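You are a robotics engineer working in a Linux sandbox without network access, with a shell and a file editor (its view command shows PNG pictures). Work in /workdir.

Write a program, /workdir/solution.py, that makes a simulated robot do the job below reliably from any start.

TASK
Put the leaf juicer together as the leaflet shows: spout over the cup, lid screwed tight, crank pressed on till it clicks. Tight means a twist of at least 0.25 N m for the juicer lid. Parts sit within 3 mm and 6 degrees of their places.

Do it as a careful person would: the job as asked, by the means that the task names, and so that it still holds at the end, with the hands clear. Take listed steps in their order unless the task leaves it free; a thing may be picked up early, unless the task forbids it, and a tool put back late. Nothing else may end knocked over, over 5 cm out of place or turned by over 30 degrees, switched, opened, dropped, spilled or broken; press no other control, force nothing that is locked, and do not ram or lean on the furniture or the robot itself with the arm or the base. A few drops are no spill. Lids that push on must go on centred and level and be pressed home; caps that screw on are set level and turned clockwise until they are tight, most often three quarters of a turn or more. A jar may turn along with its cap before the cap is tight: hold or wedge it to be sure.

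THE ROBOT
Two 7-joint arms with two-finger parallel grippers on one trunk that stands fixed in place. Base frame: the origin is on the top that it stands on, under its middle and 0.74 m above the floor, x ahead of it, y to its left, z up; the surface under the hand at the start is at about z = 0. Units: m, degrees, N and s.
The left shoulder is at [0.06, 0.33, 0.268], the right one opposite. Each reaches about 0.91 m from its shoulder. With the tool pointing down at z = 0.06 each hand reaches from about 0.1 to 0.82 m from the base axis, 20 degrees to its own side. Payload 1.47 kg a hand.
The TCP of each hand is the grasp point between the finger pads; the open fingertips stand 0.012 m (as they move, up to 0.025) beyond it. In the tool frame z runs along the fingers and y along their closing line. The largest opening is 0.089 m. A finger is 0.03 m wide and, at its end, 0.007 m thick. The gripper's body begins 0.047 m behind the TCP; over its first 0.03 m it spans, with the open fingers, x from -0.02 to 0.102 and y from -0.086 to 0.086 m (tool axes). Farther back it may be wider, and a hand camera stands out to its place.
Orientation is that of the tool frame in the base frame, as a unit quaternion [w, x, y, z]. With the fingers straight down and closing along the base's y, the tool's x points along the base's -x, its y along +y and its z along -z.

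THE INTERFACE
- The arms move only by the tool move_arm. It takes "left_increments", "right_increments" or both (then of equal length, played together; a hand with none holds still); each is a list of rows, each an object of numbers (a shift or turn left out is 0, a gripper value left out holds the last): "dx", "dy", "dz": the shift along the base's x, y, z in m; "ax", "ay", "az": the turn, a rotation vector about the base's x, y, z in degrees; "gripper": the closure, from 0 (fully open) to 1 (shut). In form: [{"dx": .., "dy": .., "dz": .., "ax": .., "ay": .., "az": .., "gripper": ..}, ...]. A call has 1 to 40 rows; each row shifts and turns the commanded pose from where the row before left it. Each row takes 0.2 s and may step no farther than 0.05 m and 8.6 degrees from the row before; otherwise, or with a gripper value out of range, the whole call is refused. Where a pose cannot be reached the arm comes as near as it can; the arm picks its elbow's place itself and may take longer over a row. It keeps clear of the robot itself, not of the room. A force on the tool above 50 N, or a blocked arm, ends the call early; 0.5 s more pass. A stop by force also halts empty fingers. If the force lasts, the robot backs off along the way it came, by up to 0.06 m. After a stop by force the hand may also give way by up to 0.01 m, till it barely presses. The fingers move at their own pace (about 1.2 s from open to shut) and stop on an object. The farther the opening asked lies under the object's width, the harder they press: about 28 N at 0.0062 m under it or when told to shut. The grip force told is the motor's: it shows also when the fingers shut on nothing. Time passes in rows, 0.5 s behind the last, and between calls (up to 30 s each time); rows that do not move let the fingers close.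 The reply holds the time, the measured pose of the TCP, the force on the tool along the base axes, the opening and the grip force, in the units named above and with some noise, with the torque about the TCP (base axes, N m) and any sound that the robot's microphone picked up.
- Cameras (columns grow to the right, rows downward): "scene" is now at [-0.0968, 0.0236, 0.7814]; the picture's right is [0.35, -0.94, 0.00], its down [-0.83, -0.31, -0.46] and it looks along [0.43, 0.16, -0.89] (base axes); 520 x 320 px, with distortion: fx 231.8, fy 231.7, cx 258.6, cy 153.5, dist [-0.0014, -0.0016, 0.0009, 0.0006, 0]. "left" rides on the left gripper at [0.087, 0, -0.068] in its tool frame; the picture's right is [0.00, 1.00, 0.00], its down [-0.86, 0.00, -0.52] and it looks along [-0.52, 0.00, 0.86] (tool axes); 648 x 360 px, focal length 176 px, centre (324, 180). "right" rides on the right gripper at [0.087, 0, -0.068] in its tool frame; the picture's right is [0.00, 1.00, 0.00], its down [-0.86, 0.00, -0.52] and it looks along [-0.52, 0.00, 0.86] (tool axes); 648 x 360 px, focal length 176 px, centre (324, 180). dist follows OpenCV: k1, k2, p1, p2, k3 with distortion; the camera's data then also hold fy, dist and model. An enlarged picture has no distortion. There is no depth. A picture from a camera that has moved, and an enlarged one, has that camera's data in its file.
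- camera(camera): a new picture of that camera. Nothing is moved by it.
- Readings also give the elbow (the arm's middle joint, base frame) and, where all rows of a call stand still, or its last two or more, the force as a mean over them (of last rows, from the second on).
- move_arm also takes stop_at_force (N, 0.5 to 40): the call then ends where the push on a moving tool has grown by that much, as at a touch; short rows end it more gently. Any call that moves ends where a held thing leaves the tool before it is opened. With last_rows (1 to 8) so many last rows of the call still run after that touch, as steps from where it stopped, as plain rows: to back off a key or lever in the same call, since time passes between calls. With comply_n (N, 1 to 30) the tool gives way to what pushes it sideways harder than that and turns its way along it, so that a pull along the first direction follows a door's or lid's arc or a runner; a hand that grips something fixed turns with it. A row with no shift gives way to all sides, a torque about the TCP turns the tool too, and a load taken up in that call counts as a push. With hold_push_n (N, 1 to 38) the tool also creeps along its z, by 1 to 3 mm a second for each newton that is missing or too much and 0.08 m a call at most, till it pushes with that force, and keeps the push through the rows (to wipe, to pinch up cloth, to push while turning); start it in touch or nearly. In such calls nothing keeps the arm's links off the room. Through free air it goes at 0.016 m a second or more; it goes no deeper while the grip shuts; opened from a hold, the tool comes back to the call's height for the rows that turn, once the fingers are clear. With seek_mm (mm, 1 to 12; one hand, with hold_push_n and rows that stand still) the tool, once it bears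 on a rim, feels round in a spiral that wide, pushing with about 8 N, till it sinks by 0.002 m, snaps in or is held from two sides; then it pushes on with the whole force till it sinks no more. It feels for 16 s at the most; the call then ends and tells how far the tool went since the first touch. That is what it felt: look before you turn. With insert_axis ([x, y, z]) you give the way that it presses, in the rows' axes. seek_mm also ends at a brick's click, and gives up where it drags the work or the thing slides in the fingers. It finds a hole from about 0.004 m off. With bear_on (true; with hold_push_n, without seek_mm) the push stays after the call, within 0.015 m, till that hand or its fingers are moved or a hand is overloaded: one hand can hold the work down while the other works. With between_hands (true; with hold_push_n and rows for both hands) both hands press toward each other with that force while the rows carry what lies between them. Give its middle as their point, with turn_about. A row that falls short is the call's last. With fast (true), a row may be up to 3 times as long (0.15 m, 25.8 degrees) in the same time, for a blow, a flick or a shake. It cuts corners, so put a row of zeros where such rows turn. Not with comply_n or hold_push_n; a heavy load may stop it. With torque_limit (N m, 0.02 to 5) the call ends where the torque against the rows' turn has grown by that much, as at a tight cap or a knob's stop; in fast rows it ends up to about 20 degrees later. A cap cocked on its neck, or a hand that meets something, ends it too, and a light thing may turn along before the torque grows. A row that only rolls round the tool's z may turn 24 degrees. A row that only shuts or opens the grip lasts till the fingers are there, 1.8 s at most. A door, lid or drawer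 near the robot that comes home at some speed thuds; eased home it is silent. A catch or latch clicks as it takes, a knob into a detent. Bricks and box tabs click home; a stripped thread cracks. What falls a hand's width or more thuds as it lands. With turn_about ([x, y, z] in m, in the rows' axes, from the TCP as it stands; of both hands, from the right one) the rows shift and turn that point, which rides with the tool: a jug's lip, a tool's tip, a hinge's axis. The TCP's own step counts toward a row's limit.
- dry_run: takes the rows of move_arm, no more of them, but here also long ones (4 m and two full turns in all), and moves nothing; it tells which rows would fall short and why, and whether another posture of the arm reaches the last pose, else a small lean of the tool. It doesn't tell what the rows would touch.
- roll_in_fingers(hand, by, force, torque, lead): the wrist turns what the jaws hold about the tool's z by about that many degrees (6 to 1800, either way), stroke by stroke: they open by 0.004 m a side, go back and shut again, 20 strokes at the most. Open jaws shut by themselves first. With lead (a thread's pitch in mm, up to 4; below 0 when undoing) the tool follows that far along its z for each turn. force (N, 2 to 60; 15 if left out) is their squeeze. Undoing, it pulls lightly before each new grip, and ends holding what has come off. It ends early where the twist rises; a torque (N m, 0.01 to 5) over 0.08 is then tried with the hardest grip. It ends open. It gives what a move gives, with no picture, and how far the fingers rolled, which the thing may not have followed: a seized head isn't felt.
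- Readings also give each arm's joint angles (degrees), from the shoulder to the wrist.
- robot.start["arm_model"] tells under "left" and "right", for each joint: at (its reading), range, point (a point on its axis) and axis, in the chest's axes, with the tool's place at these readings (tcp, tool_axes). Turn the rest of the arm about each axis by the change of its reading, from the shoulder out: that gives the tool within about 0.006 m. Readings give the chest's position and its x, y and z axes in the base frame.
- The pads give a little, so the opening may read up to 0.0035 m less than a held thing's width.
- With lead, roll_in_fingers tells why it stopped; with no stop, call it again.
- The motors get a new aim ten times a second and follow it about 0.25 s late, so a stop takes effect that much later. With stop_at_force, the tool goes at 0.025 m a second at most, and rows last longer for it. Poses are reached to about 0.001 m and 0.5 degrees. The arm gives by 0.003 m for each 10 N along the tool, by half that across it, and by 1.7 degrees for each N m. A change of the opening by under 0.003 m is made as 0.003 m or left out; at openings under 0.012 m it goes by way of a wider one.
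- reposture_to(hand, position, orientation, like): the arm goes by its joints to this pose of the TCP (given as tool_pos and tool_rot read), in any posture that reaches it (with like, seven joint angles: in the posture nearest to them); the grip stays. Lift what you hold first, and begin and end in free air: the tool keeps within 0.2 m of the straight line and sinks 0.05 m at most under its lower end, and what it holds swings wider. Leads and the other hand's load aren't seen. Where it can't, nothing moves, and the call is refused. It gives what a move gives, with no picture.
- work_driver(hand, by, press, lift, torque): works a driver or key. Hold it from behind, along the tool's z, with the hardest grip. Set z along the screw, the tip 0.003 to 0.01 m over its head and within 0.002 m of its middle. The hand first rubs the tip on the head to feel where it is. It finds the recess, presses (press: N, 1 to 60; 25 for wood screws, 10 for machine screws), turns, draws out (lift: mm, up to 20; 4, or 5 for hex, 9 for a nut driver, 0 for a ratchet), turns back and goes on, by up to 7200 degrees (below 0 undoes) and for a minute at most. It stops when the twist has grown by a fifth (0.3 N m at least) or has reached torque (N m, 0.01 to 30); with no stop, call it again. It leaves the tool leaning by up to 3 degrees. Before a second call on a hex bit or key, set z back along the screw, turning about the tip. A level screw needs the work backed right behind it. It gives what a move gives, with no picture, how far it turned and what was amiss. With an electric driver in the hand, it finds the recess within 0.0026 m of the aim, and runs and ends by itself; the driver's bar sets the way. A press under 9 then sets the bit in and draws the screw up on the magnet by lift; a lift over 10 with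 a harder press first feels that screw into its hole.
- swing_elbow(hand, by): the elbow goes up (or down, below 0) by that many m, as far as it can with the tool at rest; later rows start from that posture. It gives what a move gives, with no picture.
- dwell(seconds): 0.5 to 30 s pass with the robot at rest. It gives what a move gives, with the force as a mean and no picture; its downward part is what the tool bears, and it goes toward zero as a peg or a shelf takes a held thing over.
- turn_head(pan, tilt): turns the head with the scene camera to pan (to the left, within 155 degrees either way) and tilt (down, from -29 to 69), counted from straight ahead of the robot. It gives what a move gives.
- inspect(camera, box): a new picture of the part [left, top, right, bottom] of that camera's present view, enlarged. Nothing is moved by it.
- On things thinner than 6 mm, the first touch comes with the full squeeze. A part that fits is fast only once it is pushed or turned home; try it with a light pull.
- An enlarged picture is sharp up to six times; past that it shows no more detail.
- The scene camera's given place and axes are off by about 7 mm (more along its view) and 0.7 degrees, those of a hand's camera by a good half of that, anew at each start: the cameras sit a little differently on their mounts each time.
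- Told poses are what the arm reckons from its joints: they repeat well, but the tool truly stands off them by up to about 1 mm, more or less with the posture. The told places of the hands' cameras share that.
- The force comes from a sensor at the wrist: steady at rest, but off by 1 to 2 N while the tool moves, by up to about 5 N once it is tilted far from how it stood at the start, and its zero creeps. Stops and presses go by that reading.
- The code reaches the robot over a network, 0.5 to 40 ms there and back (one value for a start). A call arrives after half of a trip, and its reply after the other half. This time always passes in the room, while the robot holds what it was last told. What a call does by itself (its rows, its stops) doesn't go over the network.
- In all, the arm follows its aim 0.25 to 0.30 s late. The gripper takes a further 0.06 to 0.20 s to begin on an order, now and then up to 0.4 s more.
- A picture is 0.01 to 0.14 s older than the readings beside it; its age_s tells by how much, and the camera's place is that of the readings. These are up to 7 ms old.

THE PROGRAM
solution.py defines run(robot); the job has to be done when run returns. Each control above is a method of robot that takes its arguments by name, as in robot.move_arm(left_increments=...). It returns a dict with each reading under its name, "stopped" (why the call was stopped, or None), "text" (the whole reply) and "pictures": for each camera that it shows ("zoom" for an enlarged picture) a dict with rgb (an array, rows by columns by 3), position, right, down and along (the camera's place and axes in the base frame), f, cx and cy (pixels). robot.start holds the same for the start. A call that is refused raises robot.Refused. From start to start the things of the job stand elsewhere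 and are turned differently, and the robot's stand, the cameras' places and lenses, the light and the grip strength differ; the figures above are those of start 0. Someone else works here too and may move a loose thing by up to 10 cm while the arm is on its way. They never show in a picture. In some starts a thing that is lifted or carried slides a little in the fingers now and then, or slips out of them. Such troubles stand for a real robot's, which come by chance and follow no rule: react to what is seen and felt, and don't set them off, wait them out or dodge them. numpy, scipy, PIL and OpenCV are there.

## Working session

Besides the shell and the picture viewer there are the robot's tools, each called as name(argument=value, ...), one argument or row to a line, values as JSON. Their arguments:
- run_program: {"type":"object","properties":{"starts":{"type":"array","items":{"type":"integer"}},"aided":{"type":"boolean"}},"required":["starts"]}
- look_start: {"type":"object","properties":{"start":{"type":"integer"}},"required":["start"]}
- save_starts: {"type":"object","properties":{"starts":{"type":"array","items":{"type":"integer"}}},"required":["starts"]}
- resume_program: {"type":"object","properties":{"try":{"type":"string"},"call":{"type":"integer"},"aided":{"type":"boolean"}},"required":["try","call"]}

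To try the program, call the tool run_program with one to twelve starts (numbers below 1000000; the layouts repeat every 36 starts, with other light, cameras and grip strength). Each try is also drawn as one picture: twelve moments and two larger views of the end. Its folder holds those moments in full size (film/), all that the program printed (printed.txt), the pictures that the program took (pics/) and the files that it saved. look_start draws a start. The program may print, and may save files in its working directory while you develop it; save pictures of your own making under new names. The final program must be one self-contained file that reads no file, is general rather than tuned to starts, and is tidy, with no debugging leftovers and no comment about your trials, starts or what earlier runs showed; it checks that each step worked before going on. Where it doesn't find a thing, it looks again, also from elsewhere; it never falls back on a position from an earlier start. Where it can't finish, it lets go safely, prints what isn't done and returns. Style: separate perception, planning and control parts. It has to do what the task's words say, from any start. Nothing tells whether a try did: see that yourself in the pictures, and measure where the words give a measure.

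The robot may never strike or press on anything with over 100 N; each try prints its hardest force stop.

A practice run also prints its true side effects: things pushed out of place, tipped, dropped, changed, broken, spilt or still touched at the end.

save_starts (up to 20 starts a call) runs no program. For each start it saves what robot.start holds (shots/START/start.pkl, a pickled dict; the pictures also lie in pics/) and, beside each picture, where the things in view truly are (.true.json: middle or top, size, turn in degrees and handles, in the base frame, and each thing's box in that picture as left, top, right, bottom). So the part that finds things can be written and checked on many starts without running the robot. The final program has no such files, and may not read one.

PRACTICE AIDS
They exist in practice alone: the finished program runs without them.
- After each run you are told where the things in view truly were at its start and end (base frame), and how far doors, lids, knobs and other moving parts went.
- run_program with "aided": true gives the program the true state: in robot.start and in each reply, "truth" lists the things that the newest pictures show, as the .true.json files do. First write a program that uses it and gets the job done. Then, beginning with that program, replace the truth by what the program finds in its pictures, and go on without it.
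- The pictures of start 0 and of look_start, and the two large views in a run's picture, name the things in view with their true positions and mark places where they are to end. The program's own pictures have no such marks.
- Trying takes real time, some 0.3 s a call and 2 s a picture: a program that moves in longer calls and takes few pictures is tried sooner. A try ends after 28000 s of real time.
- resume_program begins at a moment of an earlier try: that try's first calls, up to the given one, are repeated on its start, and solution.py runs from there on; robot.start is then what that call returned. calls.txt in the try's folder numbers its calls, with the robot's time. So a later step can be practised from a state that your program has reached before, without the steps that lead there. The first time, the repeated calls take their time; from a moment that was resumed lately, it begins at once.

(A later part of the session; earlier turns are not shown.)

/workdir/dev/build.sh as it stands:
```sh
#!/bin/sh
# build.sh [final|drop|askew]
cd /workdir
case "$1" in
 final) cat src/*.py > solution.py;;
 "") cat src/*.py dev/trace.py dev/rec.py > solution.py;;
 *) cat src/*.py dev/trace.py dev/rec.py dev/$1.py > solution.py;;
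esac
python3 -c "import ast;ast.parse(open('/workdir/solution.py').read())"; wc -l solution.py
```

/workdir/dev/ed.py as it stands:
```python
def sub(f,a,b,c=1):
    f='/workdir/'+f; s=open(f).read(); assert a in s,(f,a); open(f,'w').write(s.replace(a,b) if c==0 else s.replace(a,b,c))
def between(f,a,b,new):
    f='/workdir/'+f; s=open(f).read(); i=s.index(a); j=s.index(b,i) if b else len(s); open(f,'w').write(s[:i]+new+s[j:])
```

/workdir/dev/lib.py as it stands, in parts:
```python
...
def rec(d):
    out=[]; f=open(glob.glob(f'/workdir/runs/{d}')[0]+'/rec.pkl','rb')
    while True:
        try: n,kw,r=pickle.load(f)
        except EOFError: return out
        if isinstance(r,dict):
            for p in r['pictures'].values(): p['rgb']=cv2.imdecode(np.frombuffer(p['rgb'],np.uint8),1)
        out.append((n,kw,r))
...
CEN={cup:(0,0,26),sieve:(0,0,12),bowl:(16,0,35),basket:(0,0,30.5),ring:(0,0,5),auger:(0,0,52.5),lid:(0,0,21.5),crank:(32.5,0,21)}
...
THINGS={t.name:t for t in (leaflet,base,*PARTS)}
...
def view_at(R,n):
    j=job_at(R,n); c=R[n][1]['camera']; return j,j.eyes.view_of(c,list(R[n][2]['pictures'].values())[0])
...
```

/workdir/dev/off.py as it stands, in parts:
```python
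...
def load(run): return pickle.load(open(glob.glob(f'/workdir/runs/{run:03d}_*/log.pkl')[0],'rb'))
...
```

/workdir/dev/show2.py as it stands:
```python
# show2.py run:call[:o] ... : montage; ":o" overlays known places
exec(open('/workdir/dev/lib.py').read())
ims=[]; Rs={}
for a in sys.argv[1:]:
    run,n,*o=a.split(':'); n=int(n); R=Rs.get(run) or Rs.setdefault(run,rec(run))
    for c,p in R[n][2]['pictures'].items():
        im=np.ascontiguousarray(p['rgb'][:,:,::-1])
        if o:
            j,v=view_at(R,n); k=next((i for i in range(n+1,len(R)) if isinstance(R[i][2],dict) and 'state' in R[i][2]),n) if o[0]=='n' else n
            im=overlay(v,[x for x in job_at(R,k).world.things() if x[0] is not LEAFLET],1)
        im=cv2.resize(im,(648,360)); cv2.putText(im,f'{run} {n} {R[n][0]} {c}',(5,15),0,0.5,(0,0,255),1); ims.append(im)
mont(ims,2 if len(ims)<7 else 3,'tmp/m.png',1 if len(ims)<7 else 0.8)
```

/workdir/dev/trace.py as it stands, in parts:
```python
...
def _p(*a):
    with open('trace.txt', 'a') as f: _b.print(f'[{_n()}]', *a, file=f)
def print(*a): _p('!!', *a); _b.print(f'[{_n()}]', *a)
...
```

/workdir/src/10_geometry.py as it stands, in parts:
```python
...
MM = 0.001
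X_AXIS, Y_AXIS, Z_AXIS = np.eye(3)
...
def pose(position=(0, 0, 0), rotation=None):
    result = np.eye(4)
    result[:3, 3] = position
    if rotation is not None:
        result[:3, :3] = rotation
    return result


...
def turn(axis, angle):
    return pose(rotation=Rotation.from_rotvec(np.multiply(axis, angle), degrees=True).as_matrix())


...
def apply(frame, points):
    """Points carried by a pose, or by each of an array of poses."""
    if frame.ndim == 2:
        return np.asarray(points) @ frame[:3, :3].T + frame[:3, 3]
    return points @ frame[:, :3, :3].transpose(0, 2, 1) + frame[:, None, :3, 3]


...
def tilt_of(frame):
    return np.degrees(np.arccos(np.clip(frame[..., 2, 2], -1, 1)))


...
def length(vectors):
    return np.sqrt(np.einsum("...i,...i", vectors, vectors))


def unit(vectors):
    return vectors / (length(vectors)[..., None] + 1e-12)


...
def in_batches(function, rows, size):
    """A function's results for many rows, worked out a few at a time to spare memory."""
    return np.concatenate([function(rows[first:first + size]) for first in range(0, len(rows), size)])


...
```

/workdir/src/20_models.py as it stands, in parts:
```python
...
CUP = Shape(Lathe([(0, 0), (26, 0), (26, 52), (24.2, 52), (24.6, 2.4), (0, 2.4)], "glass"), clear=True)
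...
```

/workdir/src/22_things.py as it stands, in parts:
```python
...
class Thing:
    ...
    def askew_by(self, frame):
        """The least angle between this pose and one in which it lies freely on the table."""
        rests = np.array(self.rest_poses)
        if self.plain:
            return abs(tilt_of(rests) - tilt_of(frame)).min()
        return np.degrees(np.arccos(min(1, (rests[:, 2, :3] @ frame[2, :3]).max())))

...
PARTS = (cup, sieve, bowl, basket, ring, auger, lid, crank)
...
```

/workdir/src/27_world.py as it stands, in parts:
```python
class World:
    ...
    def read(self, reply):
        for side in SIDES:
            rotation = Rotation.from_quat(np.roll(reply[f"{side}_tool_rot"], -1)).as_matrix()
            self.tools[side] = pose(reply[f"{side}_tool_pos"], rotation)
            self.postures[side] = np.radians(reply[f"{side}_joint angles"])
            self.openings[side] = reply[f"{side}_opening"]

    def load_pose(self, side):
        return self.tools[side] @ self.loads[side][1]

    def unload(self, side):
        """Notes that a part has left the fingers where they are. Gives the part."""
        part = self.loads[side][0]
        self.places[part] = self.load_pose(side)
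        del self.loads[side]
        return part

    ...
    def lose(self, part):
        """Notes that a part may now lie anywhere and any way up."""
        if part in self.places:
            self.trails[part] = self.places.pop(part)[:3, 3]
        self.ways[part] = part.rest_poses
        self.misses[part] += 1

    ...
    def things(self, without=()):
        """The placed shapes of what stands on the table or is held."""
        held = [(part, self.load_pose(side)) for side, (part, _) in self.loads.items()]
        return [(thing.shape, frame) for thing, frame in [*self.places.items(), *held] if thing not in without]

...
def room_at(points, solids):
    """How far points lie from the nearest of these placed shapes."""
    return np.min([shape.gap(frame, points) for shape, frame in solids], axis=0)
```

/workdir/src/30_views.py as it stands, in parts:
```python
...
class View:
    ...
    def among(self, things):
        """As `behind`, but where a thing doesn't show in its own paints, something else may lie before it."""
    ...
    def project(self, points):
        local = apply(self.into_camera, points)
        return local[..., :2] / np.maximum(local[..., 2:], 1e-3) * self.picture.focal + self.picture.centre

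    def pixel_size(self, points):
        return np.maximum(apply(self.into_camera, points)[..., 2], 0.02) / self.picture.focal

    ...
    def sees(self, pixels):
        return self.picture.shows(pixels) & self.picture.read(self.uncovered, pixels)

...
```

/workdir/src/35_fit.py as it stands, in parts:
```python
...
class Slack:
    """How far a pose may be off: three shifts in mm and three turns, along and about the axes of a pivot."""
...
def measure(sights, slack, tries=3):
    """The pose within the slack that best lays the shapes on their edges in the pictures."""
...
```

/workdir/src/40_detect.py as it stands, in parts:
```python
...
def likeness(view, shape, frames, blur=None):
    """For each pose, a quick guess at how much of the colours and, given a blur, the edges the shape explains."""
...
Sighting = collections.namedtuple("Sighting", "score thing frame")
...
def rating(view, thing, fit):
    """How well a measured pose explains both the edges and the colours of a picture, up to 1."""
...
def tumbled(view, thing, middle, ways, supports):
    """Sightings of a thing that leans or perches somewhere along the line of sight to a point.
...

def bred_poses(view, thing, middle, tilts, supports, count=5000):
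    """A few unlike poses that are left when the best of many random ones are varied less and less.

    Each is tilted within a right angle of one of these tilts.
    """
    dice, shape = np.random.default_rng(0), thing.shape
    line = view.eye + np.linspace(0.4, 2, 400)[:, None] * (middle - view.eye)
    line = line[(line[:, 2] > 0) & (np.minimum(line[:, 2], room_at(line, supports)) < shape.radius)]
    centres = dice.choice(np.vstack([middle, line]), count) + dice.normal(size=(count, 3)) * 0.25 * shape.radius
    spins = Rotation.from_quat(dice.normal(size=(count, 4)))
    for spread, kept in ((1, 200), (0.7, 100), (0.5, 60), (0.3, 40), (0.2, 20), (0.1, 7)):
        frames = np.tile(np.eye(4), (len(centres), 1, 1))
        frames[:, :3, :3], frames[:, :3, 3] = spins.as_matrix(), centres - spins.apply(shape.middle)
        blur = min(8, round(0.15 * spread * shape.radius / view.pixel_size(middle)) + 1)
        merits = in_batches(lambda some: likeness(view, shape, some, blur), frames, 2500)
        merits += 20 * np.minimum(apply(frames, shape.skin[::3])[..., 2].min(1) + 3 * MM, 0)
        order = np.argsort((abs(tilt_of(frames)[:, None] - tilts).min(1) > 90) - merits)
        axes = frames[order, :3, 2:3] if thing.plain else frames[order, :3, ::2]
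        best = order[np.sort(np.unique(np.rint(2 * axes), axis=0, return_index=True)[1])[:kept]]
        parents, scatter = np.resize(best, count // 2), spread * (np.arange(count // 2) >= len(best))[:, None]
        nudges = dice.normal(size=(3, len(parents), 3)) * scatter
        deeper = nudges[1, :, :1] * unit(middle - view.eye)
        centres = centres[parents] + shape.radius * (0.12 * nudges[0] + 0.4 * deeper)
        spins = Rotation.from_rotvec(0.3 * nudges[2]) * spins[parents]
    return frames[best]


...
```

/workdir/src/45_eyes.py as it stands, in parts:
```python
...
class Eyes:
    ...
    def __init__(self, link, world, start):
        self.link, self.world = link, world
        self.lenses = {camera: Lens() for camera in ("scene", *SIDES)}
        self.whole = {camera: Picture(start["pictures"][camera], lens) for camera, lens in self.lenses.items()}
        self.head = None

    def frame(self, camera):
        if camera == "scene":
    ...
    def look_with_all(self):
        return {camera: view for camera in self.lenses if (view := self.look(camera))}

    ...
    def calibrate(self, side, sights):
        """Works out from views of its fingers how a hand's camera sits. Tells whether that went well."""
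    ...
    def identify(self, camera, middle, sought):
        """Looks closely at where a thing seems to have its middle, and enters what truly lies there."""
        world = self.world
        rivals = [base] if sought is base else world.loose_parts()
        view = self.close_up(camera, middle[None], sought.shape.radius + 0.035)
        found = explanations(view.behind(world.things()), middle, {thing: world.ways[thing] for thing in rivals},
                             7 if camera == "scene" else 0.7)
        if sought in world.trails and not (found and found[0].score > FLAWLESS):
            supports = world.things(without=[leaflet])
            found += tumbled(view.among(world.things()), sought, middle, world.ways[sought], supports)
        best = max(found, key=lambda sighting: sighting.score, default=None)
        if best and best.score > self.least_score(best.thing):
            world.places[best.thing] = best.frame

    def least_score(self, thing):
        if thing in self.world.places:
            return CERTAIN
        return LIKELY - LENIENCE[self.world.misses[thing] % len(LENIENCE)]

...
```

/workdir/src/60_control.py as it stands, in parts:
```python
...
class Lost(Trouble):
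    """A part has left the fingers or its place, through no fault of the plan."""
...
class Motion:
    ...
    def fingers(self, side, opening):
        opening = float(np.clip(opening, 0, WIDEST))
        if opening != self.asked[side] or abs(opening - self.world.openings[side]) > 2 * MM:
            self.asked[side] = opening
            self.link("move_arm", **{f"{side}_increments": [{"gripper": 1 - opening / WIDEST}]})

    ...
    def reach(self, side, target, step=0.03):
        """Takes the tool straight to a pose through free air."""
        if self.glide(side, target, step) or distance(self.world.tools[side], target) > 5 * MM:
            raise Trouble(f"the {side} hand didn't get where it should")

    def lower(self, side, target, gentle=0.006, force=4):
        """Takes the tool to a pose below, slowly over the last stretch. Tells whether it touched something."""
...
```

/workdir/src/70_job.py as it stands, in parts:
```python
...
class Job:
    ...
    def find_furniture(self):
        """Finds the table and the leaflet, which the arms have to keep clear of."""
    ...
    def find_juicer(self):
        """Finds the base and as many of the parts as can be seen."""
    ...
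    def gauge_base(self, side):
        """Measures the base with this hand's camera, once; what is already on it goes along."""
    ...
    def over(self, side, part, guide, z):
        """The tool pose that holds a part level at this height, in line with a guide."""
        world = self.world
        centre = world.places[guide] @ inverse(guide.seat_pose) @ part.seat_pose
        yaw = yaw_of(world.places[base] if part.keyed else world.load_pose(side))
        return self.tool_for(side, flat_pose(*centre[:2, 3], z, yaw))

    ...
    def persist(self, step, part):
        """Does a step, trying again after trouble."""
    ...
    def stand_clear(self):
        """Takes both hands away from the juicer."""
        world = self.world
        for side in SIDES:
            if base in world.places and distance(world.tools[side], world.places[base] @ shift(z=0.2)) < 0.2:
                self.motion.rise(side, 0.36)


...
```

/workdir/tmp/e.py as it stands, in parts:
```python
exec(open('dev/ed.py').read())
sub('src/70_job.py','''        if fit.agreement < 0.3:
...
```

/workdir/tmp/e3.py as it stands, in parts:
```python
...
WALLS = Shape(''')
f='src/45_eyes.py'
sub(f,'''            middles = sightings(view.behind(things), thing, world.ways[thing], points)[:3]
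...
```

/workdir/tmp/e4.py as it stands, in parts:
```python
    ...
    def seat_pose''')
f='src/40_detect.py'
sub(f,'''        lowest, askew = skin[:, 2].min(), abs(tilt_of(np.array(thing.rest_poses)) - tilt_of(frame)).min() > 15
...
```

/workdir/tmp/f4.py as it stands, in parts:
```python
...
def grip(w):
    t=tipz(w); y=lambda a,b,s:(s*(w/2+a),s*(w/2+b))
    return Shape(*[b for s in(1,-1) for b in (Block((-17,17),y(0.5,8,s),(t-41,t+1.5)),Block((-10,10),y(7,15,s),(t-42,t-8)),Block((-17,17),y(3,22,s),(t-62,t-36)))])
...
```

```bash
cd /workdir; cat > dev/perch.py <<'E'


_P = dict(n=collections.Counter())
_fit0 = Job.fit_in
def _fit(self, move):
    part, side, w = move.part, move.side, self.world
    if _P['n'][part] >= (3 if part is cup else 1): return _fit0(self, move)
    _P['n'][part] += 1
    rng = _P.setdefault('rng', np.random.default_rng(int(abs(w.places[base][0, 3]) * 1e8)))
    self.gauge_base(side)
    ang = np.radians(rng.uniform(-100, 100)); r = rng.uniform(0.012, 0.034)
    off = w.places[base][:3, :3] @ np.array([r * np.cos(ang), r * np.sin(ang), 0])
    guide, entry = part.guides[0]
    self.motion.reach(side, pose(off) @ self.over(side, part, guide, w.load_pose(side)[2, 3]))
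    self.motion.lower(side, pose(off) @ self.over(side, part, guide, entry * MM + rng.uniform(0.005, 0.07)), gentle=0)
    self.motion.fingers(side, (move.grip.width + 14) * MM); self.link("dwell", seconds=2)
    t = self.link('camera', camera=side)['truth']; t = t['things'] if isinstance(t, dict) else t
    print('DROP', part.name, [(np.round(x['centre'], 3).tolist(), x['tilt']) for x in t if part.name in x['name']])
    w.lose(w.unload(side))
    raise Lost(f"the {part.name} slipped out of the fingers")
Job.fit_in = _fit
def _job_run(robot):
    job = Job(robot)
    job.calibrate(); job.find_furniture(); job.find_juicer()
    try:
        for part in PARTS[:2]: job.persist(job.add, part); _p('DONE', part.name)
    except Trouble as e: _p('GAVE UP', e)
    job.stand_clear(); job.eyes.look_with_all()
E
dev/build.sh perch; head -12 dev/trace.py | cut -c1-200
```

```text
2864 solution.py


# ---- development tracing ----
import time as _t
np.set_printoptions(precision=1, suppress=True, linewidth=200)
_J = {}
def _n(): return _J.get('n', 0)
import builtins as _b
def _p(*a):
    with open('trace.txt', 'a') as f: _b.print(f'[{_n()}]', *a, file=f)
def print(*a): _p('!!', *a); _b.print(f'[{_n()}]', *a)
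def _wrap(cls, name, show):
```

run_program(
  starts=[132,63,67,68,71,72],
  aided=true,
)

```text
start 132: the program ran to its end; ended at 497 s after 336 calls; force stops 0; side effects: none; picture: runs/043_start132/film.png
truly, at the start (base frame, m): juice cup middle [0.279, -0.521, 0.026], turned -137.0 degrees; foam sieve middle [0.48, -0.487, 0.012], turned -48.0 degrees; spouted bowl middle [0.46, -0.319, 0.035], turned -146.0 degrees; strainer basket middle [0.164, -0.239, 0.031], turned -152.0 degrees; seal ring middle [0.408, -0.194, 0.005], turned 24.0 degrees; juicer auger middle [0.081, -0.053, 0.053], turned -14.0 degrees; juicer lid middle [0.377, -0.58, 0.022], turned 82.0 degrees; juicer crank middle [0.611, -0.4, 0.011], turned 142.0 degrees; juicer leaflet middle [0.595, -0.052, 0.133], turned -38.0 degrees
truly, at the end (base frame, m): juice cup middle [0.339, -0.356, 0.038], turned 161.0 degrees; foam sieve middle [0.339, -0.355, 0.062], turned 5.0 degrees; spouted bowl middle [0.46, -0.319, 0.035], turned -146.0 degrees; strainer basket middle [0.164, -0.239, 0.031], turned -152.0 degrees; seal ring middle [0.408, -0.194, 0.005], turned 24.0 degrees; juicer auger middle [0.081, -0.053, 0.053], turned -14.0 degrees; juicer lid middle [0.377, -0.58, 0.022], turned 82.0 degrees; juicer crank middle [0.611, -0.4, 0.011], turned 142.0 degrees; juicer leaflet middle [0.595, -0.052, 0.133], turned -38.0 degrees
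[64] DROP cup [([0.357, -0.347, 0.043], 0)]
[64] Trouble: the cup slipped out of the fingers.
[114] DROP cup [([0.426, -0.423, 0.026], 90)]
[114] Trouble: the cup slipped out of the fingers.
[152] DROP cup [([0.027, -0.087, 0.026], 90)]
[152] Trouble: the cup slipped out of the fingers.
[256] Trouble: the sieve isn't under the hand.
[287] DROP sieve [([0.34, -0.483, 0.012], 0)]
[287] Trouble: the sieve slipped out of the fingers.
[336] cpu 120.2

start 63: the program ran to its end; ended at 300 s after 211 calls; force stops 0; side effects: none; picture: runs/043_start63/film.png
truly, at the start (base frame, m): juice cup middle [0.119, -0.211, 0.026], turned -173.0 degrees; foam sieve middle [0.259, -0.511, 0.012], turned 41.0 degrees; spouted bowl middle [0.307, 0.165, 0.035], turned 109.0 degrees; strainer basket middle [0.142, 0.182, 0.031], turned -19.0 degrees; seal ring middle [0.117, -0.028, 0.005], turned -15.0 degrees; juicer auger middle [0.365, -0.186, 0.053], turned 19.0 degrees; juicer lid middle [0.281, -0.382, 0.022], turned 159.0 degrees; juicer crank middle [0.387, -0.562, 0.011], turned -179.0 degrees; juicer leaflet middle [0.631, -0.216, 0.133], turned -79.0 degrees
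truly, at the end (base frame, m): juice cup middle [0.238, -0.241, 0.038], turned 173.0 degrees; foam sieve middle [0.237, -0.241, 0.062], turned -159.0 degrees; spouted bowl middle [0.307, 0.165, 0.035], turned 109.0 degrees; strainer basket middle [0.142, 0.182, 0.031], turned -19.0 degrees; seal ring middle [0.117, -0.028, 0.005], turned -15.0 degrees; juicer auger middle [0.365, -0.186, 0.053], turned 19.0 degrees; juicer lid middle [0.281, -0.382, 0.022], turned 159.0 degrees; juicer crank middle [0.387, -0.562, 0.011], turned -179.0 degrees
[66] DROP cup [([0.158, -0.24, 0.031], 14)]
[66] Trouble: the cup slipped out of the fingers.
[115] DROP cup [([0.238, -0.241, 0.038], 0)]
[115] Trouble: the cup slipped out of the fingers.
[153] DROP sieve [([0.253, -0.248, 0.076], 0)]
[153] Trouble: the sieve slipped out of the fingers.
[211] cpu 74.9

start 67: the program ran to its end; ended at 549 s after 369 calls; force stops 0; side effects: none; picture: runs/043_start67/film.png
truly, at the start (base frame, m): juice cup middle [0.222, -0.13, 0.026], turned 0.0 degrees; foam sieve middle [0.362, 0.056, 0.012], turned 130.0 degrees; spouted bowl middle [0.434, -0.114, 0.035], turned 43.0 degrees; strainer basket middle [0.71, -0.464, 0.031], turned 145.0 degrees; seal ring middle [0.575, -0.236, 0.005], turned -24.0 degrees; juicer auger middle [0.515, -0.597, 0.053], turned -118.0 degrees; juicer lid middle [0.381, -0.047, 0.022], turned -12.0 degrees; juicer crank middle [0.054, -0.173, 0.011], turned 30.0 degrees; juicer leaflet middle [0.232, -0.574, 0.133], turned 122.0 degrees
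truly, at the end (base frame, m): juice cup middle [0.369, -0.21, 0.038], turned 179.0 degrees; foam sieve middle [0.369, -0.21, 0.062], turned 163.0 degrees; spouted bowl middle [0.434, -0.114, 0.035], turned 43.0 degrees; strainer basket middle [0.71, -0.464, 0.031], turned 145.0 degrees; seal ring middle [0.575, -0.236, 0.005], turned -24.0 degrees; juicer auger middle [0.515, -0.597, 0.053], turned -118.0 degrees; juicer lid middle [0.381, -0.047, 0.022], turned -12.0 degrees; juicer crank middle [0.054, -0.173, 0.011], turned 30.0 degrees; juicer leaflet middle [0.232, -0.574, 0.133], turned 122.0 degrees
[56] Trouble: the cup isn't under the hand.
[96] DROP cup [([0.311, -0.157, 0.031], 15)]
[96] Trouble: the cup slipped out of the fingers.
[145] DROP cup [([0.381, -0.195, 0.043], 0)]
[145] Trouble: the cup slipped out of the fingers.
[184] Trouble: the cup isn't where it was.
[234] DROP cup [([0.347, -0.218, 0.043], 0)]
[234] Trouble: the cup slipped out of the fingers.
[320] DROP sieve [([0.282, -0.226, 0.012], 0)]
[320] Trouble: the sieve slipped out of the fingers.
[369] cpu 156.1

start 68: the program ran to its end; ended at 190 s after 151 calls; force stops 0; side effects: none; picture: runs/043_start68/film.png
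truly, at the start (base frame, m): juice cup middle [0.109, -0.001, 0.026], turned -2.0 degrees; foam sieve middle [0.224, -0.132, 0.012], turned -165.0 degrees; spouted bowl middle [0.177, 0.203, 0.035], turned -47.0 degrees; strainer basket middle [0.315, 0.208, 0.031], turned 171.0 degrees; seal ring middle [0.39, 0.06, 0.005], turned -96.0 degrees; juicer auger middle [0.208, 0.48, 0.053], turned -153.0 degrees; juicer lid middle [0.242, -0.221, 0.022], turned -175.0 degrees; juicer crank middle [0.379, -0.212, 0.011], turned -96.0 degrees; juicer leaflet middle [0.57, 0.118, 0.133], turned -97.0 degrees
truly, at the end (base frame, m): juice cup middle [0.238, 0.009, 0.038], turned -84.0 degrees; foam sieve middle [0.238, 0.009, 0.062], turned -36.0 degrees; spouted bowl middle [0.177, 0.203, 0.035], turned -47.0 degrees; strainer basket middle [0.315, 0.208, 0.031], turned 171.0 degrees; seal ring middle [0.39, 0.06, 0.005], turned -96.0 degrees; juicer auger middle [0.208, 0.48, 0.053], turned -153.0 degrees; juicer lid middle [0.242, -0.221, 0.022], turned -175.0 degrees; juicer crank middle [0.379, -0.212, 0.011], turned -96.0 degrees; juicer leaflet middle [0.57, 0.118, 0.133], turned -97.0 degrees
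[62] DROP cup [([0.238, 0.009, 0.038], 0)]
[62] Trouble: the cup slipped out of the fingers.
[98] DROP sieve [([0.225, -0.007, 0.076], 0)]
[98] Trouble: the sieve slipped out of the fingers.
[151] cpu 46.1

start 71: the program ran to its end; ended at 323 s after 212 calls; force stops 0; side effects: juicer cup is still touched; picture: runs/043_start71/film.png
truly, at the start (base frame, m): juice cup middle [0.288, 0.102, 0.026], turned 14.0 degrees; foam sieve middle [0.323, -0.003, 0.012], turned -133.0 degrees; spouted bowl middle [0.198, 0.348, 0.035], turned -176.0 degrees; strainer basket middle [0.534, 0.487, 0.031], turned -152.0 degrees; seal ring middle [0.425, 0.62, 0.005], turned -40.0 degrees; juicer auger middle [0.397, 0.364, 0.053], turned 2.0 degrees; juicer lid middle [0.161, 0.218, 0.022], turned -164.0 degrees; juicer crank middle [0.109, -0.058, 0.011], turned 106.0 degrees; juicer leaflet middle [0.613, 0.123, 0.133], turned -124.0 degrees
truly, at the end (base frame, m): juice cup middle [0.264, 0.226, 0.336], turned 69.0 degrees; foam sieve middle [0.323, -0.003, 0.012], turned -133.0 degrees; spouted bowl middle [0.198, 0.348, 0.035], turned -176.0 degrees; strainer basket middle [0.534, 0.487, 0.031], turned -152.0 degrees; seal ring middle [0.425, 0.62, 0.005], turned -40.0 degrees; juicer auger middle [0.397, 0.364, 0.053], turned 2.0 degrees; juicer lid middle [0.161, 0.218, 0.022], turned -164.0 degrees; juicer crank middle [0.109, -0.058, 0.011], turned 106.0 degrees
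[68] DROP cup [([0.276, 0.202, 0.043], 0)]
[68] Trouble: the cup slipped out of the fingers.
[133] DROP cup [([0.261, 0.228, 0.043], 0)]
[133] Trouble: the cup slipped out of the fingers.
[166] Trouble: the cup isn't where it was.
[205] Trouble: the cup doesn't sit in the fingers as it should.
[206] Trouble: there is no place to put the cup down.
[207] Trouble: there is no place to put the cup down.
[207] Trouble: there is no place to put the cup down.
[207] Trouble: there is no place to put the cup down.
[207] Trouble: there is no place to put the cup down.
[207] Trouble: there is no place to put the cup down.
[207] Trouble: there is no place to put the cup down.
[207] Trouble: there is no place to put the cup down.
[207] Trouble: there is no place to put the cup down.
[207] Trouble: there is no place to put the cup down.
[212] cpu 115.6

start 72: the program ran to its end; ended at 767 s after 489 calls; force stops 0; side effects: juicer cup on the floor; picture: runs/043_start72/film.png
truly, at the start (base frame, m): juice cup middle [0.521, 0.389, 0.026], turned -133.0 degrees; foam sieve middle [0.701, 0.464, 0.012], turned 28.0 degrees; spouted bowl middle [0.221, 0.184, 0.035], turned 116.0 degrees; strainer basket middle [0.056, 0.203, 0.031], turned -150.0 degrees; seal ring middle [0.44, 0.123, 0.005], turned 13.0 degrees; juicer auger middle [0.332, 0.36, 0.053], turned 9.0 degrees; juicer lid middle [0.424, 0.509, 0.022], turned -156.0 degrees; juicer crank middle [0.563, 0.178, 0.011], turned -4.0 degrees; juicer leaflet middle [0.221, 0.594, 0.133], turned 34.0 degrees
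truly, at the end (base frame, m): juice cup middle [1.607, -0.579, -0.714], turned 124.0 degrees; foam sieve middle [0.701, 0.464, 0.012], turned 28.0 degrees; spouted bowl middle [0.221, 0.184, 0.035], turned 116.0 degrees; strainer basket middle [0.056, 0.203, 0.031], turned -150.0 degrees; seal ring middle [0.44, 0.123, 0.005], turned 13.0 degrees; juicer auger middle [0.332, 0.36, 0.053], turned 9.0 degrees; juicer lid middle [0.424, 0.509, 0.022], turned -156.0 degrees; juicer crank middle [0.563, 0.178, 0.011], turned -4.0 degrees; juicer leaflet middle [0.221, 0.594, 0.133], turned 34.0 degrees
[70] DROP cup [([1.212, 0.023, -0.712], 86)]
[70] Trouble: the cup slipped out of the fingers.
[109] Trouble: the cup wasn't found.
[142] Trouble: the cup wasn't found.
[174] Trouble: the cup wasn't found.
[210] Trouble: the cup wasn't found.
[246] Trouble: the cup wasn't found.
[282] Trouble: the cup wasn't found.
[300] Trouble: the cup isn't where it was.
[314] Trouble: the cup isn't where it was.
[342] Trouble: the cup isn't where it was.
[379] Trouble: the cup wasn't found.
[415] Trouble: the cup wasn't found.
[453] Trouble: the cup wasn't found.
[486] Trouble: the cup wasn't found.
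[489] cpu 290.1
```

```bash
cd /workdir; dev/t 043_start71 133 208 230 | grep -v "go left\|go right" | head -50; python3 dev/show2.py 043_start71:205:o 043_start71:199:o 043_start71:198:o 2>&1 | tail -3; awk '$1>=185&&$1<=207{printf "%s:%s ",$1,substr($4,1,4)}' runs/043_start71/calls.txt
```

```text
[133] !! DROP cup [([0.261, 0.228, 0.043], 0)]
[133] !! Trouble: the cup slipped out of the fingers.
[139] seated? cup False
[144] identify right cup [174.1 341. ] -> ('bowl', '[213.3 349.2   0. ] yaw -177 tilt 0.0') (bow 0 0.86) (cra 90 0.40) (cra 90 0.00) NO
[154]   tumbled (0.58 [262.1 227.   65.2] yaw -177 tilt 159.6) (0.57 [263.1 231.2  57.2] yaw -178 tilt 177.4)
[154] identify left cup [261.  236.2] -> None  
[154] plan cup right pitch 0 0 from giver 180 [380. 150. 300.] yaw 90 tilt 90.0 seat cost 7.4 (1.2 0.0) 1.1s
[159]   tumbled (0.56 [260.5 226.2  17. ] yaw -91 tilt 0.8) (0.49 [281.6 218.8  44.2] yaw 142 tilt 101.7)
[159] identify left cup [261.7 236.1] -> None  
[159] plan cup right pitch 0 0 seat cost 0.5 (0.0 0.0) 1.0s
[165]   tumbled (0.51 [266.5 207.7  43.5] yaw 50 tilt 87.2) (0.50 [262.9 237.1  44.6] yaw -57 tilt 100.5)
[165] identify right cup [260.7 226.6] -> None  NO
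[166]   tumbled (0.50 [263.8 228.3  62.1] yaw 125 tilt 179.5) (0.48 [265.2 229.5  55.6] yaw 129 tilt 153.1)
[166] identify right cup [274.9 239.3] -> None  NO
[166] !! Trouble: the cup isn't where it was.
[172] seated? cup False
[177]   tumbled (0.55 [261.7 226.3  56.5] yaw -179 tilt 160.4) (0.54 [262.  226.4  56.5] yaw -178 tilt 164.9)
[177] identify right cup [270.6 226.8] -> None  
[177] plan cup left pitch 0 0 from giver 180 [380. 150. 300.] yaw -90 tilt 90.0 seat cost 9.1 (1.2 0.9) 1.1s
[183]   tumbled (0.52 [259.4 227.8  22. ] yaw 80 tilt 1.5) (0.47 [266.7 229.2  55.7] yaw 65 tilt 145.8)
[183] identify right cup [269.6 222.6] -> None  NO
[184]   tumbled (0.54 [259.6 227.8  21.7] yaw 89 tilt 1.5) (0.50 [263.1 226.7  63.3] yaw -87 tilt 176.0)
[184] identify right cup [270.6 226.8] -> None  
[184] plan cup right pitch 0 0 seat cost 0.3 (0.0 0.0) 0.8s
[188]   tumbled (0.49 [263.5 229.   14.6] yaw 148 tilt 2.3) (0.49 [263.6 229.   14.5] yaw 146 tilt 2.2)
[188] identify right cup [258.9 227.9] -> None  NO
[189]   tumbled (0.48 [260.1 227.6  69.9] yaw 27 tilt 179.2) (0.45 [279.5 227.1  28.1] yaw -166 tilt 29.0)
[189] identify right cup [279.8 236.1] -> None  
[189] plan cup left pitch 0 0 from giver 180 [380. 150. 300.] yaw 0 tilt 90.0 seat cost 6.8 (1.2 0.9) 2.7s
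[193]   tumbled (0.49 [271.7 233.1  42.1] yaw -55 tilt 99.4) (0.48 [259.5 227.6  22.5] yaw 153 tilt 1.0)
[193] identify right cup [260.5 227.6] -> None  
[193] plan cup left pitch 0 0 from giver 90 [500. 150. 300.] yaw 0 tilt 90.0 seat cost 7.5 (1.2 0.9) 1.0s
[194] probe False [0, 90, 180]
[199]   locate cup agr 0.41 v0.9 d [ 5.1  5.6 12.2] [-4.9  5.3 -2. ] [276.8 238.7  54.3] yaw -49 tilt 92.1
[205]   load cup agr 0.28 v1.0 d [-0.9  0.2 -0.5] [-0.  -0.4  1.1] [277.2 238.  178.1] yaw -49 tilt 92.2
[205] !! Trouble: the cup doesn't sit in the fingers as it should.
[206] !! Trouble: there is no place to put the cup down.
[207] !! Trouble: there is no place to put the cup down.
[207] !! Trouble: there is no place to put the cup down.
[207] !! Trouble: there is no place to put the cup down.
[207] !! Trouble: there is no place to put the cup down.
[207] !! Trouble: there is no place to put the cup down.
[207] !! Trouble: there is no place to put the cup down.
[207] !! Trouble: there is no place to put the cup down.
[207] !! Trouble: there is no place to put the cup down.
[207] !! Trouble: there is no place to put the cup down.
[207] GAVE UP there is no place to put the cup down
185:repo 186:dwel 187:came 188:insp 189:insp 190:repo 191:dwel 192:came 193:insp 194:repo 195:move 196:move 197:move 198:dwel 199:insp 200:move 201:move 202:move 203:move 204:dwel 205:insp 206:move 207:move 
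```

```bash
cd /workdir; cat tmp/tumb.py | cut -c1-220; echo ----; cat tmp/mksamples.py | cut -c1-220; ls -la tmp/*.pkl; sed -n 30,45p dev/trace.py | cut -c1-260; grep -n tumbled dev/trace.py | cut -c1-260
```

```text
exec(open('/workdir/dev/lib.py').read())
S=pickle.load(open('tmp/samples.pkl','rb'))
def err(th,F,c,t): return length(apply(F,np.array(CEN[th])*MM)-c)*1000, tilt_of(F)-t
ims=[]
for i in eval(sys.argv[1]):
    run,n,name,c,t,R=S[i]; th=THINGS[name]; j,v=view_at(R,3); w=j.world
    ray=v.frame[:3,:3]@np.r_[((v.picture.size-1)/2-v.picture.centre)/v.picture.focal,1]
    seed=v.eye+ray*(min(c[2],0.03 if i%2 else 1)-v.eye[2])/ray[2]
    t0=time.time(); ex=explanations(v.behind(w.things()),seed,{th:th.rest_poses},0.7); t1=time.time()
    va=v.among(w.things()); tu=tumbled(va,th,seed); t2=time.time()
    f=lambda s:'%.2f e%.0f/%.0f'%(s.score,*err(th,s.frame,c,t))
    print(i,run[4:],name,t,'z%.0f'%(c[2]*1000),'| rest',f(ex[0]) if ex else None,'| free',*[f(s) for s in tu[:3]],'%.1f %.1fs'%(t1-t0,t2-t1),flush=True)
    if len(sys.argv)>2:
        im=overlay(va,[(th.shape,tu[0].frame)] if tu else [],1); cv2.putText(im,f'{i}',(5,25),0,0.9,(0,0,255),2); ims.append(im)
if ims: mont(ims,3,'tmp/m.png',0.66)
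----
exec(open('/workdir/dev/lib.py').read())
import re
S=[]
for d in sorted(glob.glob('runs/029_*'))+sorted(glob.glob('runs/030_*')):
    R=rec(d[5:])
    for l in open(d+'/trace.txt'):
        m=re.match(r'\[(\d+)\] SAMPLE (.*) \| (\[.*\]) (\d+)',l)
        if m:
            n=int(m[1]); assert R[n][0]=='inspect' and R[n-1][0]=='camera'
            S.append((d[5:],n,m[2],np.array(eval(m[3])),int(m[4]),[R[0][:2]+({**R[0][2]},)]+R[n-2:n+1]))
pickle.dump(S,open('tmp/samples.pkl','wb')); print(len(S))
ims=[]; last=None
for run,n,name,c,t,R in S:
    if (run,name)==last: continue
    last=(run,name); im=np.ascontiguousarray(list(R[3][2]['pictures'].values())[0]['rgb'][:,:,::-1]); cv2.putText(im,f'{run} {n} {name} {t}',(5,25),0,0.9,(0,0,255),2); ims.append(im)
mont(ims,4,'tmp/m.png',0.5)
-rw-r--r-- 1 agent agent   2259497 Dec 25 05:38 tmp/S.pkl
-rw-r--r-- 1 agent agent   3882190 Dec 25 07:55 tmp/col.pkl
-rw-r--r-- 1 agent agent     45217 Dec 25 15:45 tmp/gz1.pkl
-rw-r--r-- 1 agent agent     69221 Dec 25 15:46 tmp/gz2.pkl
-rw-r--r-- 1 agent agent    230112 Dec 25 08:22 tmp/idout.pkl
-rw-r--r-- 1 agent agent 117925393 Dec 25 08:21 tmp/idset.pkl
-rw-r--r-- 1 agent agent      1213 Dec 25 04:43 tmp/par1.pkl
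-rw-r--r-- 1 agent agent      1046 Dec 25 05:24 tmp/par2.pkl
-rw-r--r-- 1 agent agent       865 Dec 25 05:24 tmp/par3.pkl
-rw-r--r-- 1 agent agent   7548341 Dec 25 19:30 tmp/pts.pkl
-rw-r--r-- 1 agent agent     23354 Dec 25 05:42 tmp/rooms.pkl
-rw-r--r-- 1 agent agent  77946526 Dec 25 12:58 tmp/samples.pkl
    r = _e0(*a); _ex[:] = r; return r
_t0 = tumbled; _tu = []
def tumbled(*a):
    r = _t0(*a); _tu[:] = sorted(r, key=lambda x: -x.score); return r
_wrap(Eyes, 'sees_seated', lambda s, a, k, r, t: _p('seated?', a[1].name, r))
def _conf(s, a, k, r, t):
    if _tu: _p('  tumbled', ' '.join(f'({e.score:.2f} {_fr(e.frame)})' for e in _tu[:2])); _tu.clear()
    _p('identify', a[0], a[2].name, a[1][:2] * 1000, '->', (_ex[0].thing.name, _fr(_ex[0].frame)) if _ex else None, ' '.join(f'({e.thing.name[:3]} {tilt_of(e.frame):.0f} {e.score:.2f})' for e in _ex[:4]), '' if a[2] in s.world.places else 'NO')
_wrap(Eyes, 'identify', _conf)
def _dev():
    f, sl, _ = _last[-1]; d = twist_of(inverse(sl.pivot) @ f.frame @ inverse(sl.expected) @ sl.pivot)
    return f'agr {f.agreement:.2f} v{f.in_view:.1f} d {d[:3]*1000} {np.degrees(d[3:])}'
_wrap(Eyes, 'locate', lambda s, a, k, r, t: _p('  locate', a[1].name, _dev(), _fr(r.frame)))
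_wrap(Eyes, 'locate_load', lambda s, a, k, r, t: _p('  load', s.world.loads[a[0]][0].name, _dev(), _fr(s.world.load_pose(a[0]))))
_wrap(Planner, 'next_move', lambda s, a, k, r, t: _p('plan', a[0].name, r.side, 'pitch', r.grip.pitch, r.grip.roll, *(('from giver', r.giver.grip.pitch, _fr(r.pick.tool)) if r.giver else ()), 'seat' if r.seats else 'DRAG' if r.target is None else 'stage ' + _f
def _fol(s, a, k, r, t):
31:_t0 = tumbled; _tu = []
32:def tumbled(*a):
36:    if _tu: _p('  tumbled', ' '.join(f'({e.score:.2f} {_fr(e.frame)})' for e in _tu[:2])); _tu.clear()
```

```bash
cd /workdir; cp -r src backup/src_v10; python3 - <<'E'
exec(open('dev/ed.py').read())
between('src/40_detect.py','def tumbled(','def bred_poses(','''def tumbled(views, thing, middle, ways, supports):
    """Sightings of a thing that leans or perches somewhere along the first view's line of sight to a point.

    Having more freedom than those of a thing that lies flat, they get a lower score, the more so from a single view.
    """
    shape, found = thing.shape, []

    def fitted(some_views, frame, reach):
        slack = Slack(frame, [reach] * 3, [reach] * 3, pose(apply(frame, shape.middle)))
        return measure([(view, shape) for view in some_views], slack, 1)

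    for frame in bred_poses(views, thing, middle, tilt_of(np.array(ways)), supports):
        frame = fitted(views, fitted(views, frame, 5).frame, 2).frame
        skin = apply(frame, shape.skin)
        lowest, propped = skin[:, 2].min(), room_at(skin, supports).min() < 8 * MM
        if lowest > -4 * MM and (propped or lowest < 8 * MM and thing.askew_by(frame) > 15):
            score = np.mean([rating(view, thing, fitted([view], frame, 1)) for view in views]) - 0.06 / len(views) ** 2
            found.append(Sighting(score, thing, unrolled(frame) if thing.plain else frame))
    return found


def unrolled(frame):
    """A pose turned about its own z until its x is level, as in the poses in which a plain thing rests."""
    return frame @ turn(Z_AXIS, np.degrees(np.arctan2(-frame[2, 0], frame[2, 1])))


''')
sub('src/40_detect.py','def bred_poses(view, thing,','def bred_poses(views, thing,')
sub('src/40_detect.py','''    dice, shape = np.random.default_rng(0), thing.shape
    line = view.eye + np.linspace(0.4, 2, 400)[:, None] * (middle - view.eye)
''','''    dice, shape, eye = np.random.default_rng(0), thing.shape, views[0].eye
    line = eye + np.linspace(0.4, 2, 400)[:, None] * (middle - eye)
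''')
sub('src/40_detect.py','''        blur = min(8, round(0.15 * spread * shape.radius / view.pixel_size(middle)) + 1)
        merits = in_batches(lambda some: likeness(view, shape, some, blur), frames, 2500)
        merits += 20 * np.minimum(apply(frames, shape.skin[::3])[..., 2].min(1) + 3 * MM, 0)
''','''        merits = 20 * np.minimum(apply(frames, shape.skin[::3])[..., 2].min(1) + 3 * MM, 0)
        for view in views:
            blur = min(8, round(0.15 * spread * shape.radius / view.pixel_size(middle)) + 1)
            merits += in_batches(functools.partial(likeness, view, shape, blur=blur), frames, 2500) / len(views)
''')
sub('src/40_detect.py','unit(middle - view.eye)','unit(middle - eye)')
E
cat dev/ed.py; grep -n "def bred_poses" src/40_detect.py
cat > tmp/tumb2.py <<'E'
exec(open('/workdir/dev/lib.py').read())
S=pickle.load(open('tmp/samples.pkl','rb'))
def err(th,F,c,t): return length(apply(F,np.array(CEN[th])*MM)-c)*1000, tilt_of(F)-t
def prep(i):
    run,n,name,c,t,R=S[i]; th=THINGS[name]; j,v=view_at(R,3); w=j.world
    ray=v.frame[:3,:3]@np.r_[((v.picture.size-1)/2-v.picture.centre)/v.picture.focal,1]
    seed=v.eye+ray*(min(c[2],0.03 if i%2 else 1)-v.eye[2])/ray[2]
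    return th,w,v,seed
for i in range(1,len(S)):
    if i%2!=int(sys.argv[1]) or S[i][0]!=S[i-1][0] or S[i][2]!=S[i-1][2]: continue
    run,n,name,c,t,R=S[i]; th,w,v,seed=prep(i)
    if any(abs(apply(r,np.array(CEN[th])*MM)[2]-c[2])<0.002 and abs(tilt_of(r)-t)<4 for r in th.rest_poses): continue
    u=prep(i-1)[2]; sup=w.things(without=[leaflet]); va,ua=v.among(w.things()),u.among(w.things())
    t0=time.time(); a=sorted(tumbled([va],th,seed,th.rest_poses,sup),key=lambda s:-s.score); t1=time.time()
    b=sorted(tumbled([va,ua],th,seed,th.rest_poses,sup),key=lambda s:-s.score); t2=time.time()
    f=lambda s:'%.2f e%.0f/%.0f'%(s.score,*err(th,s.frame,c,t))
    print(i,name,t,'z%.0f'%(c[2]*1000),'ang %.0f'%np.degrees(np.arccos(unit(v.eye-c)@unit(u.eye-c))),'| one',*[f(s) for s in a[:1]],'| two',*[f(s) for s in b[:2]],'%.0f %.0fs'%(t1-t0,t2-t1),flush=True)
E
(timeout 550 python3 tmp/tumb2.py 0 > tmp/fa.txt 2>&1 & timeout 550 python3 tmp/tumb2.py 1 > tmp/fb.txt 2>&1; wait); cat tmp/fa.txt tmp/fb.txt | sort -n | cut -c1-130
```

```text
def sub(f,a,b,c=1):
    f='/workdir/'+f; s=open(f).read(); assert a in s,(f,a); open(f,'w').write(s.replace(a,b) if c==0 else s.replace(a,b,c))
def between(f,a,b,new):
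    f='/workdir/'+f; s=open(f).read(); i=s.index(a); j=s.index(b,i) if b else len(s); open(f,'w').write(s[:i]+new+s[j:])
179:def bred_poses(views, thing, middle, tilts, supports, count=5000):
1 crank 95 z17 ang 27 | one 0.60 e4/1 | two 0.61 e1/1 0.61 e1/1 3 5s
2 crank 95 z17 ang 22 | one 0.62 e3/2 | two 0.65 e1/1 0.65 e1/1 4 5s
7 auger 102 z30 ang 19 | one 0.54 e9/6 | two 0.57 e2/-1 0.56 e2/-2 3 4s
24 bowl 90 z24 ang 17 | one 0.70 e2/0 | two 0.81 e2/0 0.81 e2/0 4 6s
25 bowl 90 z24 ang 62 | one 0.74 e2/1 | two 0.76 e2/1 0.76 e2/1 4 6s
27 seal ring 26 z77 ang 10 | one 0.64 e32/-1 | two 0.81 e5/0 0.78 e0/1 3 5s
28 seal ring 26 z77 ang 14 | one 0.79 e2/1 | two 0.79 e1/1 0.79 e1/1 2 5s
32 bowl 23 z103 ang 50 | one 0.64 e9/7 | two 0.64 e20/-1 0.63 e20/-1 3 7s
33 bowl 23 z103 ang 16 | one 0.49 e30/-4 | two 0.77 e3/-1 0.77 e1/3 3 6s
38 crank 23 z35 ang 19 | one 0.72 e3/-1 | two 0.77 e2/-0 0.77 e2/-0 2 5s
39 crank 23 z35 ang 12 | one 0.68 e2/-1 | two 0.74 e2/-0 0.74 e2/-0 2 5s
45 auger 34 z52 ang 33 | one 0.77 e11/0 | two 0.81 e3/-0 0.81 e3/-0 2 4s
46 auger 34 z52 ang 57 | one 0.78 e4/0 | two 0.84 e2/0 0.83 e3/1 2 4s
```

```bash
cd /workdir; python3 - <<'E'
exec(open('dev/ed.py').read())
sub('src/45_eyes.py','''            supports = world.things(without=[leaflet])
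            found += tumbled(view.among(world.things()), sought, middle, world.ways[sought], supports)
''','''            found += self.tumbled_sightings(view.among(world.things()), middle, sought)
''')
sub('src/45_eyes.py','''    def least_score(self, thing):''','''    def tumbled_sightings(self, view, middle, part):
        """How a part may lean or perch by a view, and by that view with an earlier one from elsewhere."""
        ways, supports = self.world.ways[part], self.world.things(without=[leaflet])
        found = tumbled([view], part, middle, ways, supports)
        for earlier in self.glimpses:
            if earlier.sees(earlier.project(middle)) and length(earlier.eye - view.eye) > 0.06:
                found += tumbled([view, earlier], part, middle, ways, supports)
                break
        self.glimpses.appendleft(view)
        return found

    def least_score(self, thing):''')
sub('src/45_eyes.py','''        self.head = None
''','''        self.head = None
        self.glimpses = collections.deque(maxlen=5)   # the latest close views in which a lost part was sought
''')
E
cat > tmp/c71.py <<'E'
exec(open('/workdir/dev/lib.py').read())
import re
run=sys.argv[1]; R=rec(run); G=collections.deque(maxlen=5); truth=None
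for l in open(f'runs/{run}/trace.txt'):
    m=re.match(r'\[(\d+)\] !! DROP cup \[\((\[.*\]), (\d+)',l)
    if m: truth=np.array(eval(m[2])),int(m[3])
    m=re.match(r'\[(\d+)\] identify (\w+) cup \[\s*(\S+)\s+(\S+)\s*\]',l)
    if m and truth and truth[0][2]>0.03:
        n=int(m[1]); j,v=view_at(R,n); w=j.world; j.eyes.glimpses=G; w.places.pop(cup,None)
        ray=v.frame[:3,:3]@np.r_[((v.picture.size-1)/2-v.picture.centre)/v.picture.focal,1]
        xy=np.array([float(m[3]),float(m[4])])/1000; t=(xy-v.eye[:2])@ray[:2]/(ray[:2]@ray[:2]); mid=np.r_[xy,np.clip(v.eye[2]+t*ray[2],0.01,0.06)]
        if length(mid-truth[0])>0.08: continue
        t0=time.time(); f=sorted(j.eyes.tumbled_sightings(v.among(w.things()),mid,cup),key=lambda s:-s.score)
        print(n,truth[1],*['%.2f e%.0f/%.0f'%(s.score,1000*length(apply(s.frame,CUP.middle)-truth[0]),tilt_of(s.frame)) for s in f[:4]],'%.0fs'%(time.time()-t0),flush=True)
E
(python3 tmp/c71.py 043_start71 > tmp/fa.txt 2>&1 & (python3 tmp/c71.py 043_start67;python3 tmp/c71.py 043_start132) > tmp/fb.txt 2>&1; wait); cat tmp/fa.txt; echo; cat tmp/fb.txt
```

```text
79 0 0.46 e5/163 0.44 e6/16 0.43 e9/163 3s
87 0 0.52 e9/98 0.44 e19/87 0.40 e17/88 3s
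91 0 0.59 e2/1 0.57 e3/4 0.56 e4/178 0.55 e22/2 10s
98 0 0.45 e24/2 0.44 e13/89 0.43 e18/119 0.42 e29/103 9s
99 0 0.55 e10/177 0.46 e13/140 0.46 e12/141 0.46 e11/41 3s
104 0 0.60 e2/1 0.56 e2/179 0.56 e2/179 0.54 e2/1 10s
108 0 0.58 e2/2 0.54 e3/177 0.49 e18/101 0.49 e15/26 10s
109 0 0.60 e2/1 0.59 e3/1 0.57 e2/179 0.56 e3/3 11s
154 0 0.59 e15/159 0.59 e16/8 0.56 e14/21 0.50 e17/166 3s
159 0 0.60 e5/2 0.58 e3/177 0.58 e6/177 0.55 e14/159 10s
165 0 0.56 e1/2 0.56 e28/102 0.55 e1/179 0.55 e1/179 10s
166 0 0.57 e1/2 0.57 e1/2 0.55 e6/177 0.50 e17/8 10s
177 0 0.53 e11/15 0.51 e5/178 0.51 e8/13 0.51 e8/14 10s
183 0 0.53 e2/178 0.49 e11/166 0.49 e16/99 0.49 e5/2 9s
184 0 0.54 e10/174 0.52 e10/17 0.52 e7/2 0.49 e9/167 9s
188 0 0.53 e12/14 0.52 e9/15 0.51 e2/2 0.51 e8/18 8s
189 0 0.54 e1/179 0.53 e2/1 0.51 e8/19 0.50 e8/10 9s
193 0 0.53 e2/2 0.53 e21/93 0.50 e10/15 0.50 e10/21 10s

107 15 0.60 e1/165 0.60 e2/165 0.52 e5/44 0.49 e10/138 3s
112 15 0.66 e1/15 0.66 e1/15 0.66 e1/15 0.63 e1/165 9s
116 15 0.66 e1/15 0.66 e1/15 0.64 e1/165 0.64 e1/13 9s
120 15 0.67 e1/15 0.67 e1/15 0.64 e1/165 0.64 e1/165 9s
159 0 0.49 e6/2 0.48 e2/179 0.42 e12/142 0.40 e6/66 3s
164 0 0.55 e2/0 0.54 e2/3 0.51 e1/179 0.49 e5/2 10s
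168 0 0.63 e18/160 0.62 e18/163 0.60 e16/163 0.56 e14/84 3s
173 0 0.53 e1/1 0.51 e14/154 0.48 e17/167 3s
178 0 0.57 e2/1 0.56 e2/179 0.56 e1/180 0.54 e4/0 10s
182 0 0.61 e1/2 0.58 e1/179 0.55 e1/1 0.51 e15/152 9s
184 0 0.55 e13/4 0.50 e18/161 0.48 e20/152 0.47 e17/161 3s
194 0 0.61 e3/1 0.55 e2/180 0.53 e18/25 0.53 e16/156 3s
200 0 0.58 e2/0 0.55 e2/2 0.55 e2/179 0.54 e7/176 10s
201 0 0.54 e13/4 0.48 e14/29 0.46 e20/162 0.46 e16/22 3s
205 0 0.57 e2/1 0.52 e8/175 0.47 e43/44 0.47 e28/31 4s
209 0 0.57 e3/1 0.57 e2/180 0.53 e15/21 0.52 e3/2 10s
210 0 0.52 e1/1 0.47 e11/178 0.40 e12/31 0.37 e25/65 4s
244 0 0.55 e6/179 0.52 e2/0 0.45 e22/37 0.45 e20/143 9s
249 0 0.52 e11/4 0.51 e15/172 0.44 e47/42 0.44 e40/139 4s
250 0 0.56 e2/0 0.55 e2/179 0.55 e2/179 0.52 e17/157 10s
260 0 0.53 e3/2 0.53 e6/2 0.48 e16/13 0.47 e13/22 10s
264 0 0.53 e6/1 0.52 e9/4 0.52 e6/1 0.47 e25/86 11s
74 0 0.56 e22/160 0.55 e19/19 0.52 e16/160 0.43 e17/79 3s
79 0 0.56 e1/179 0.56 e1/1 0.55 e1/1 0.52 e12/23 10s
80 0 0.55 e1/1 0.53 e11/156 0.53 e11/156 0.53 e13/157 10s
85 0 0.60 e1/2 0.57 e14/89 0.57 e8/176 0.57 e19/89 9s
86 0 0.62 e1/1 0.60 e1/179 0.58 e8/176 0.57 e6/2 10s
90 0 0.61 e1/1 0.59 e4/2 0.58 e1/179 0.58 e1/179 9s
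```

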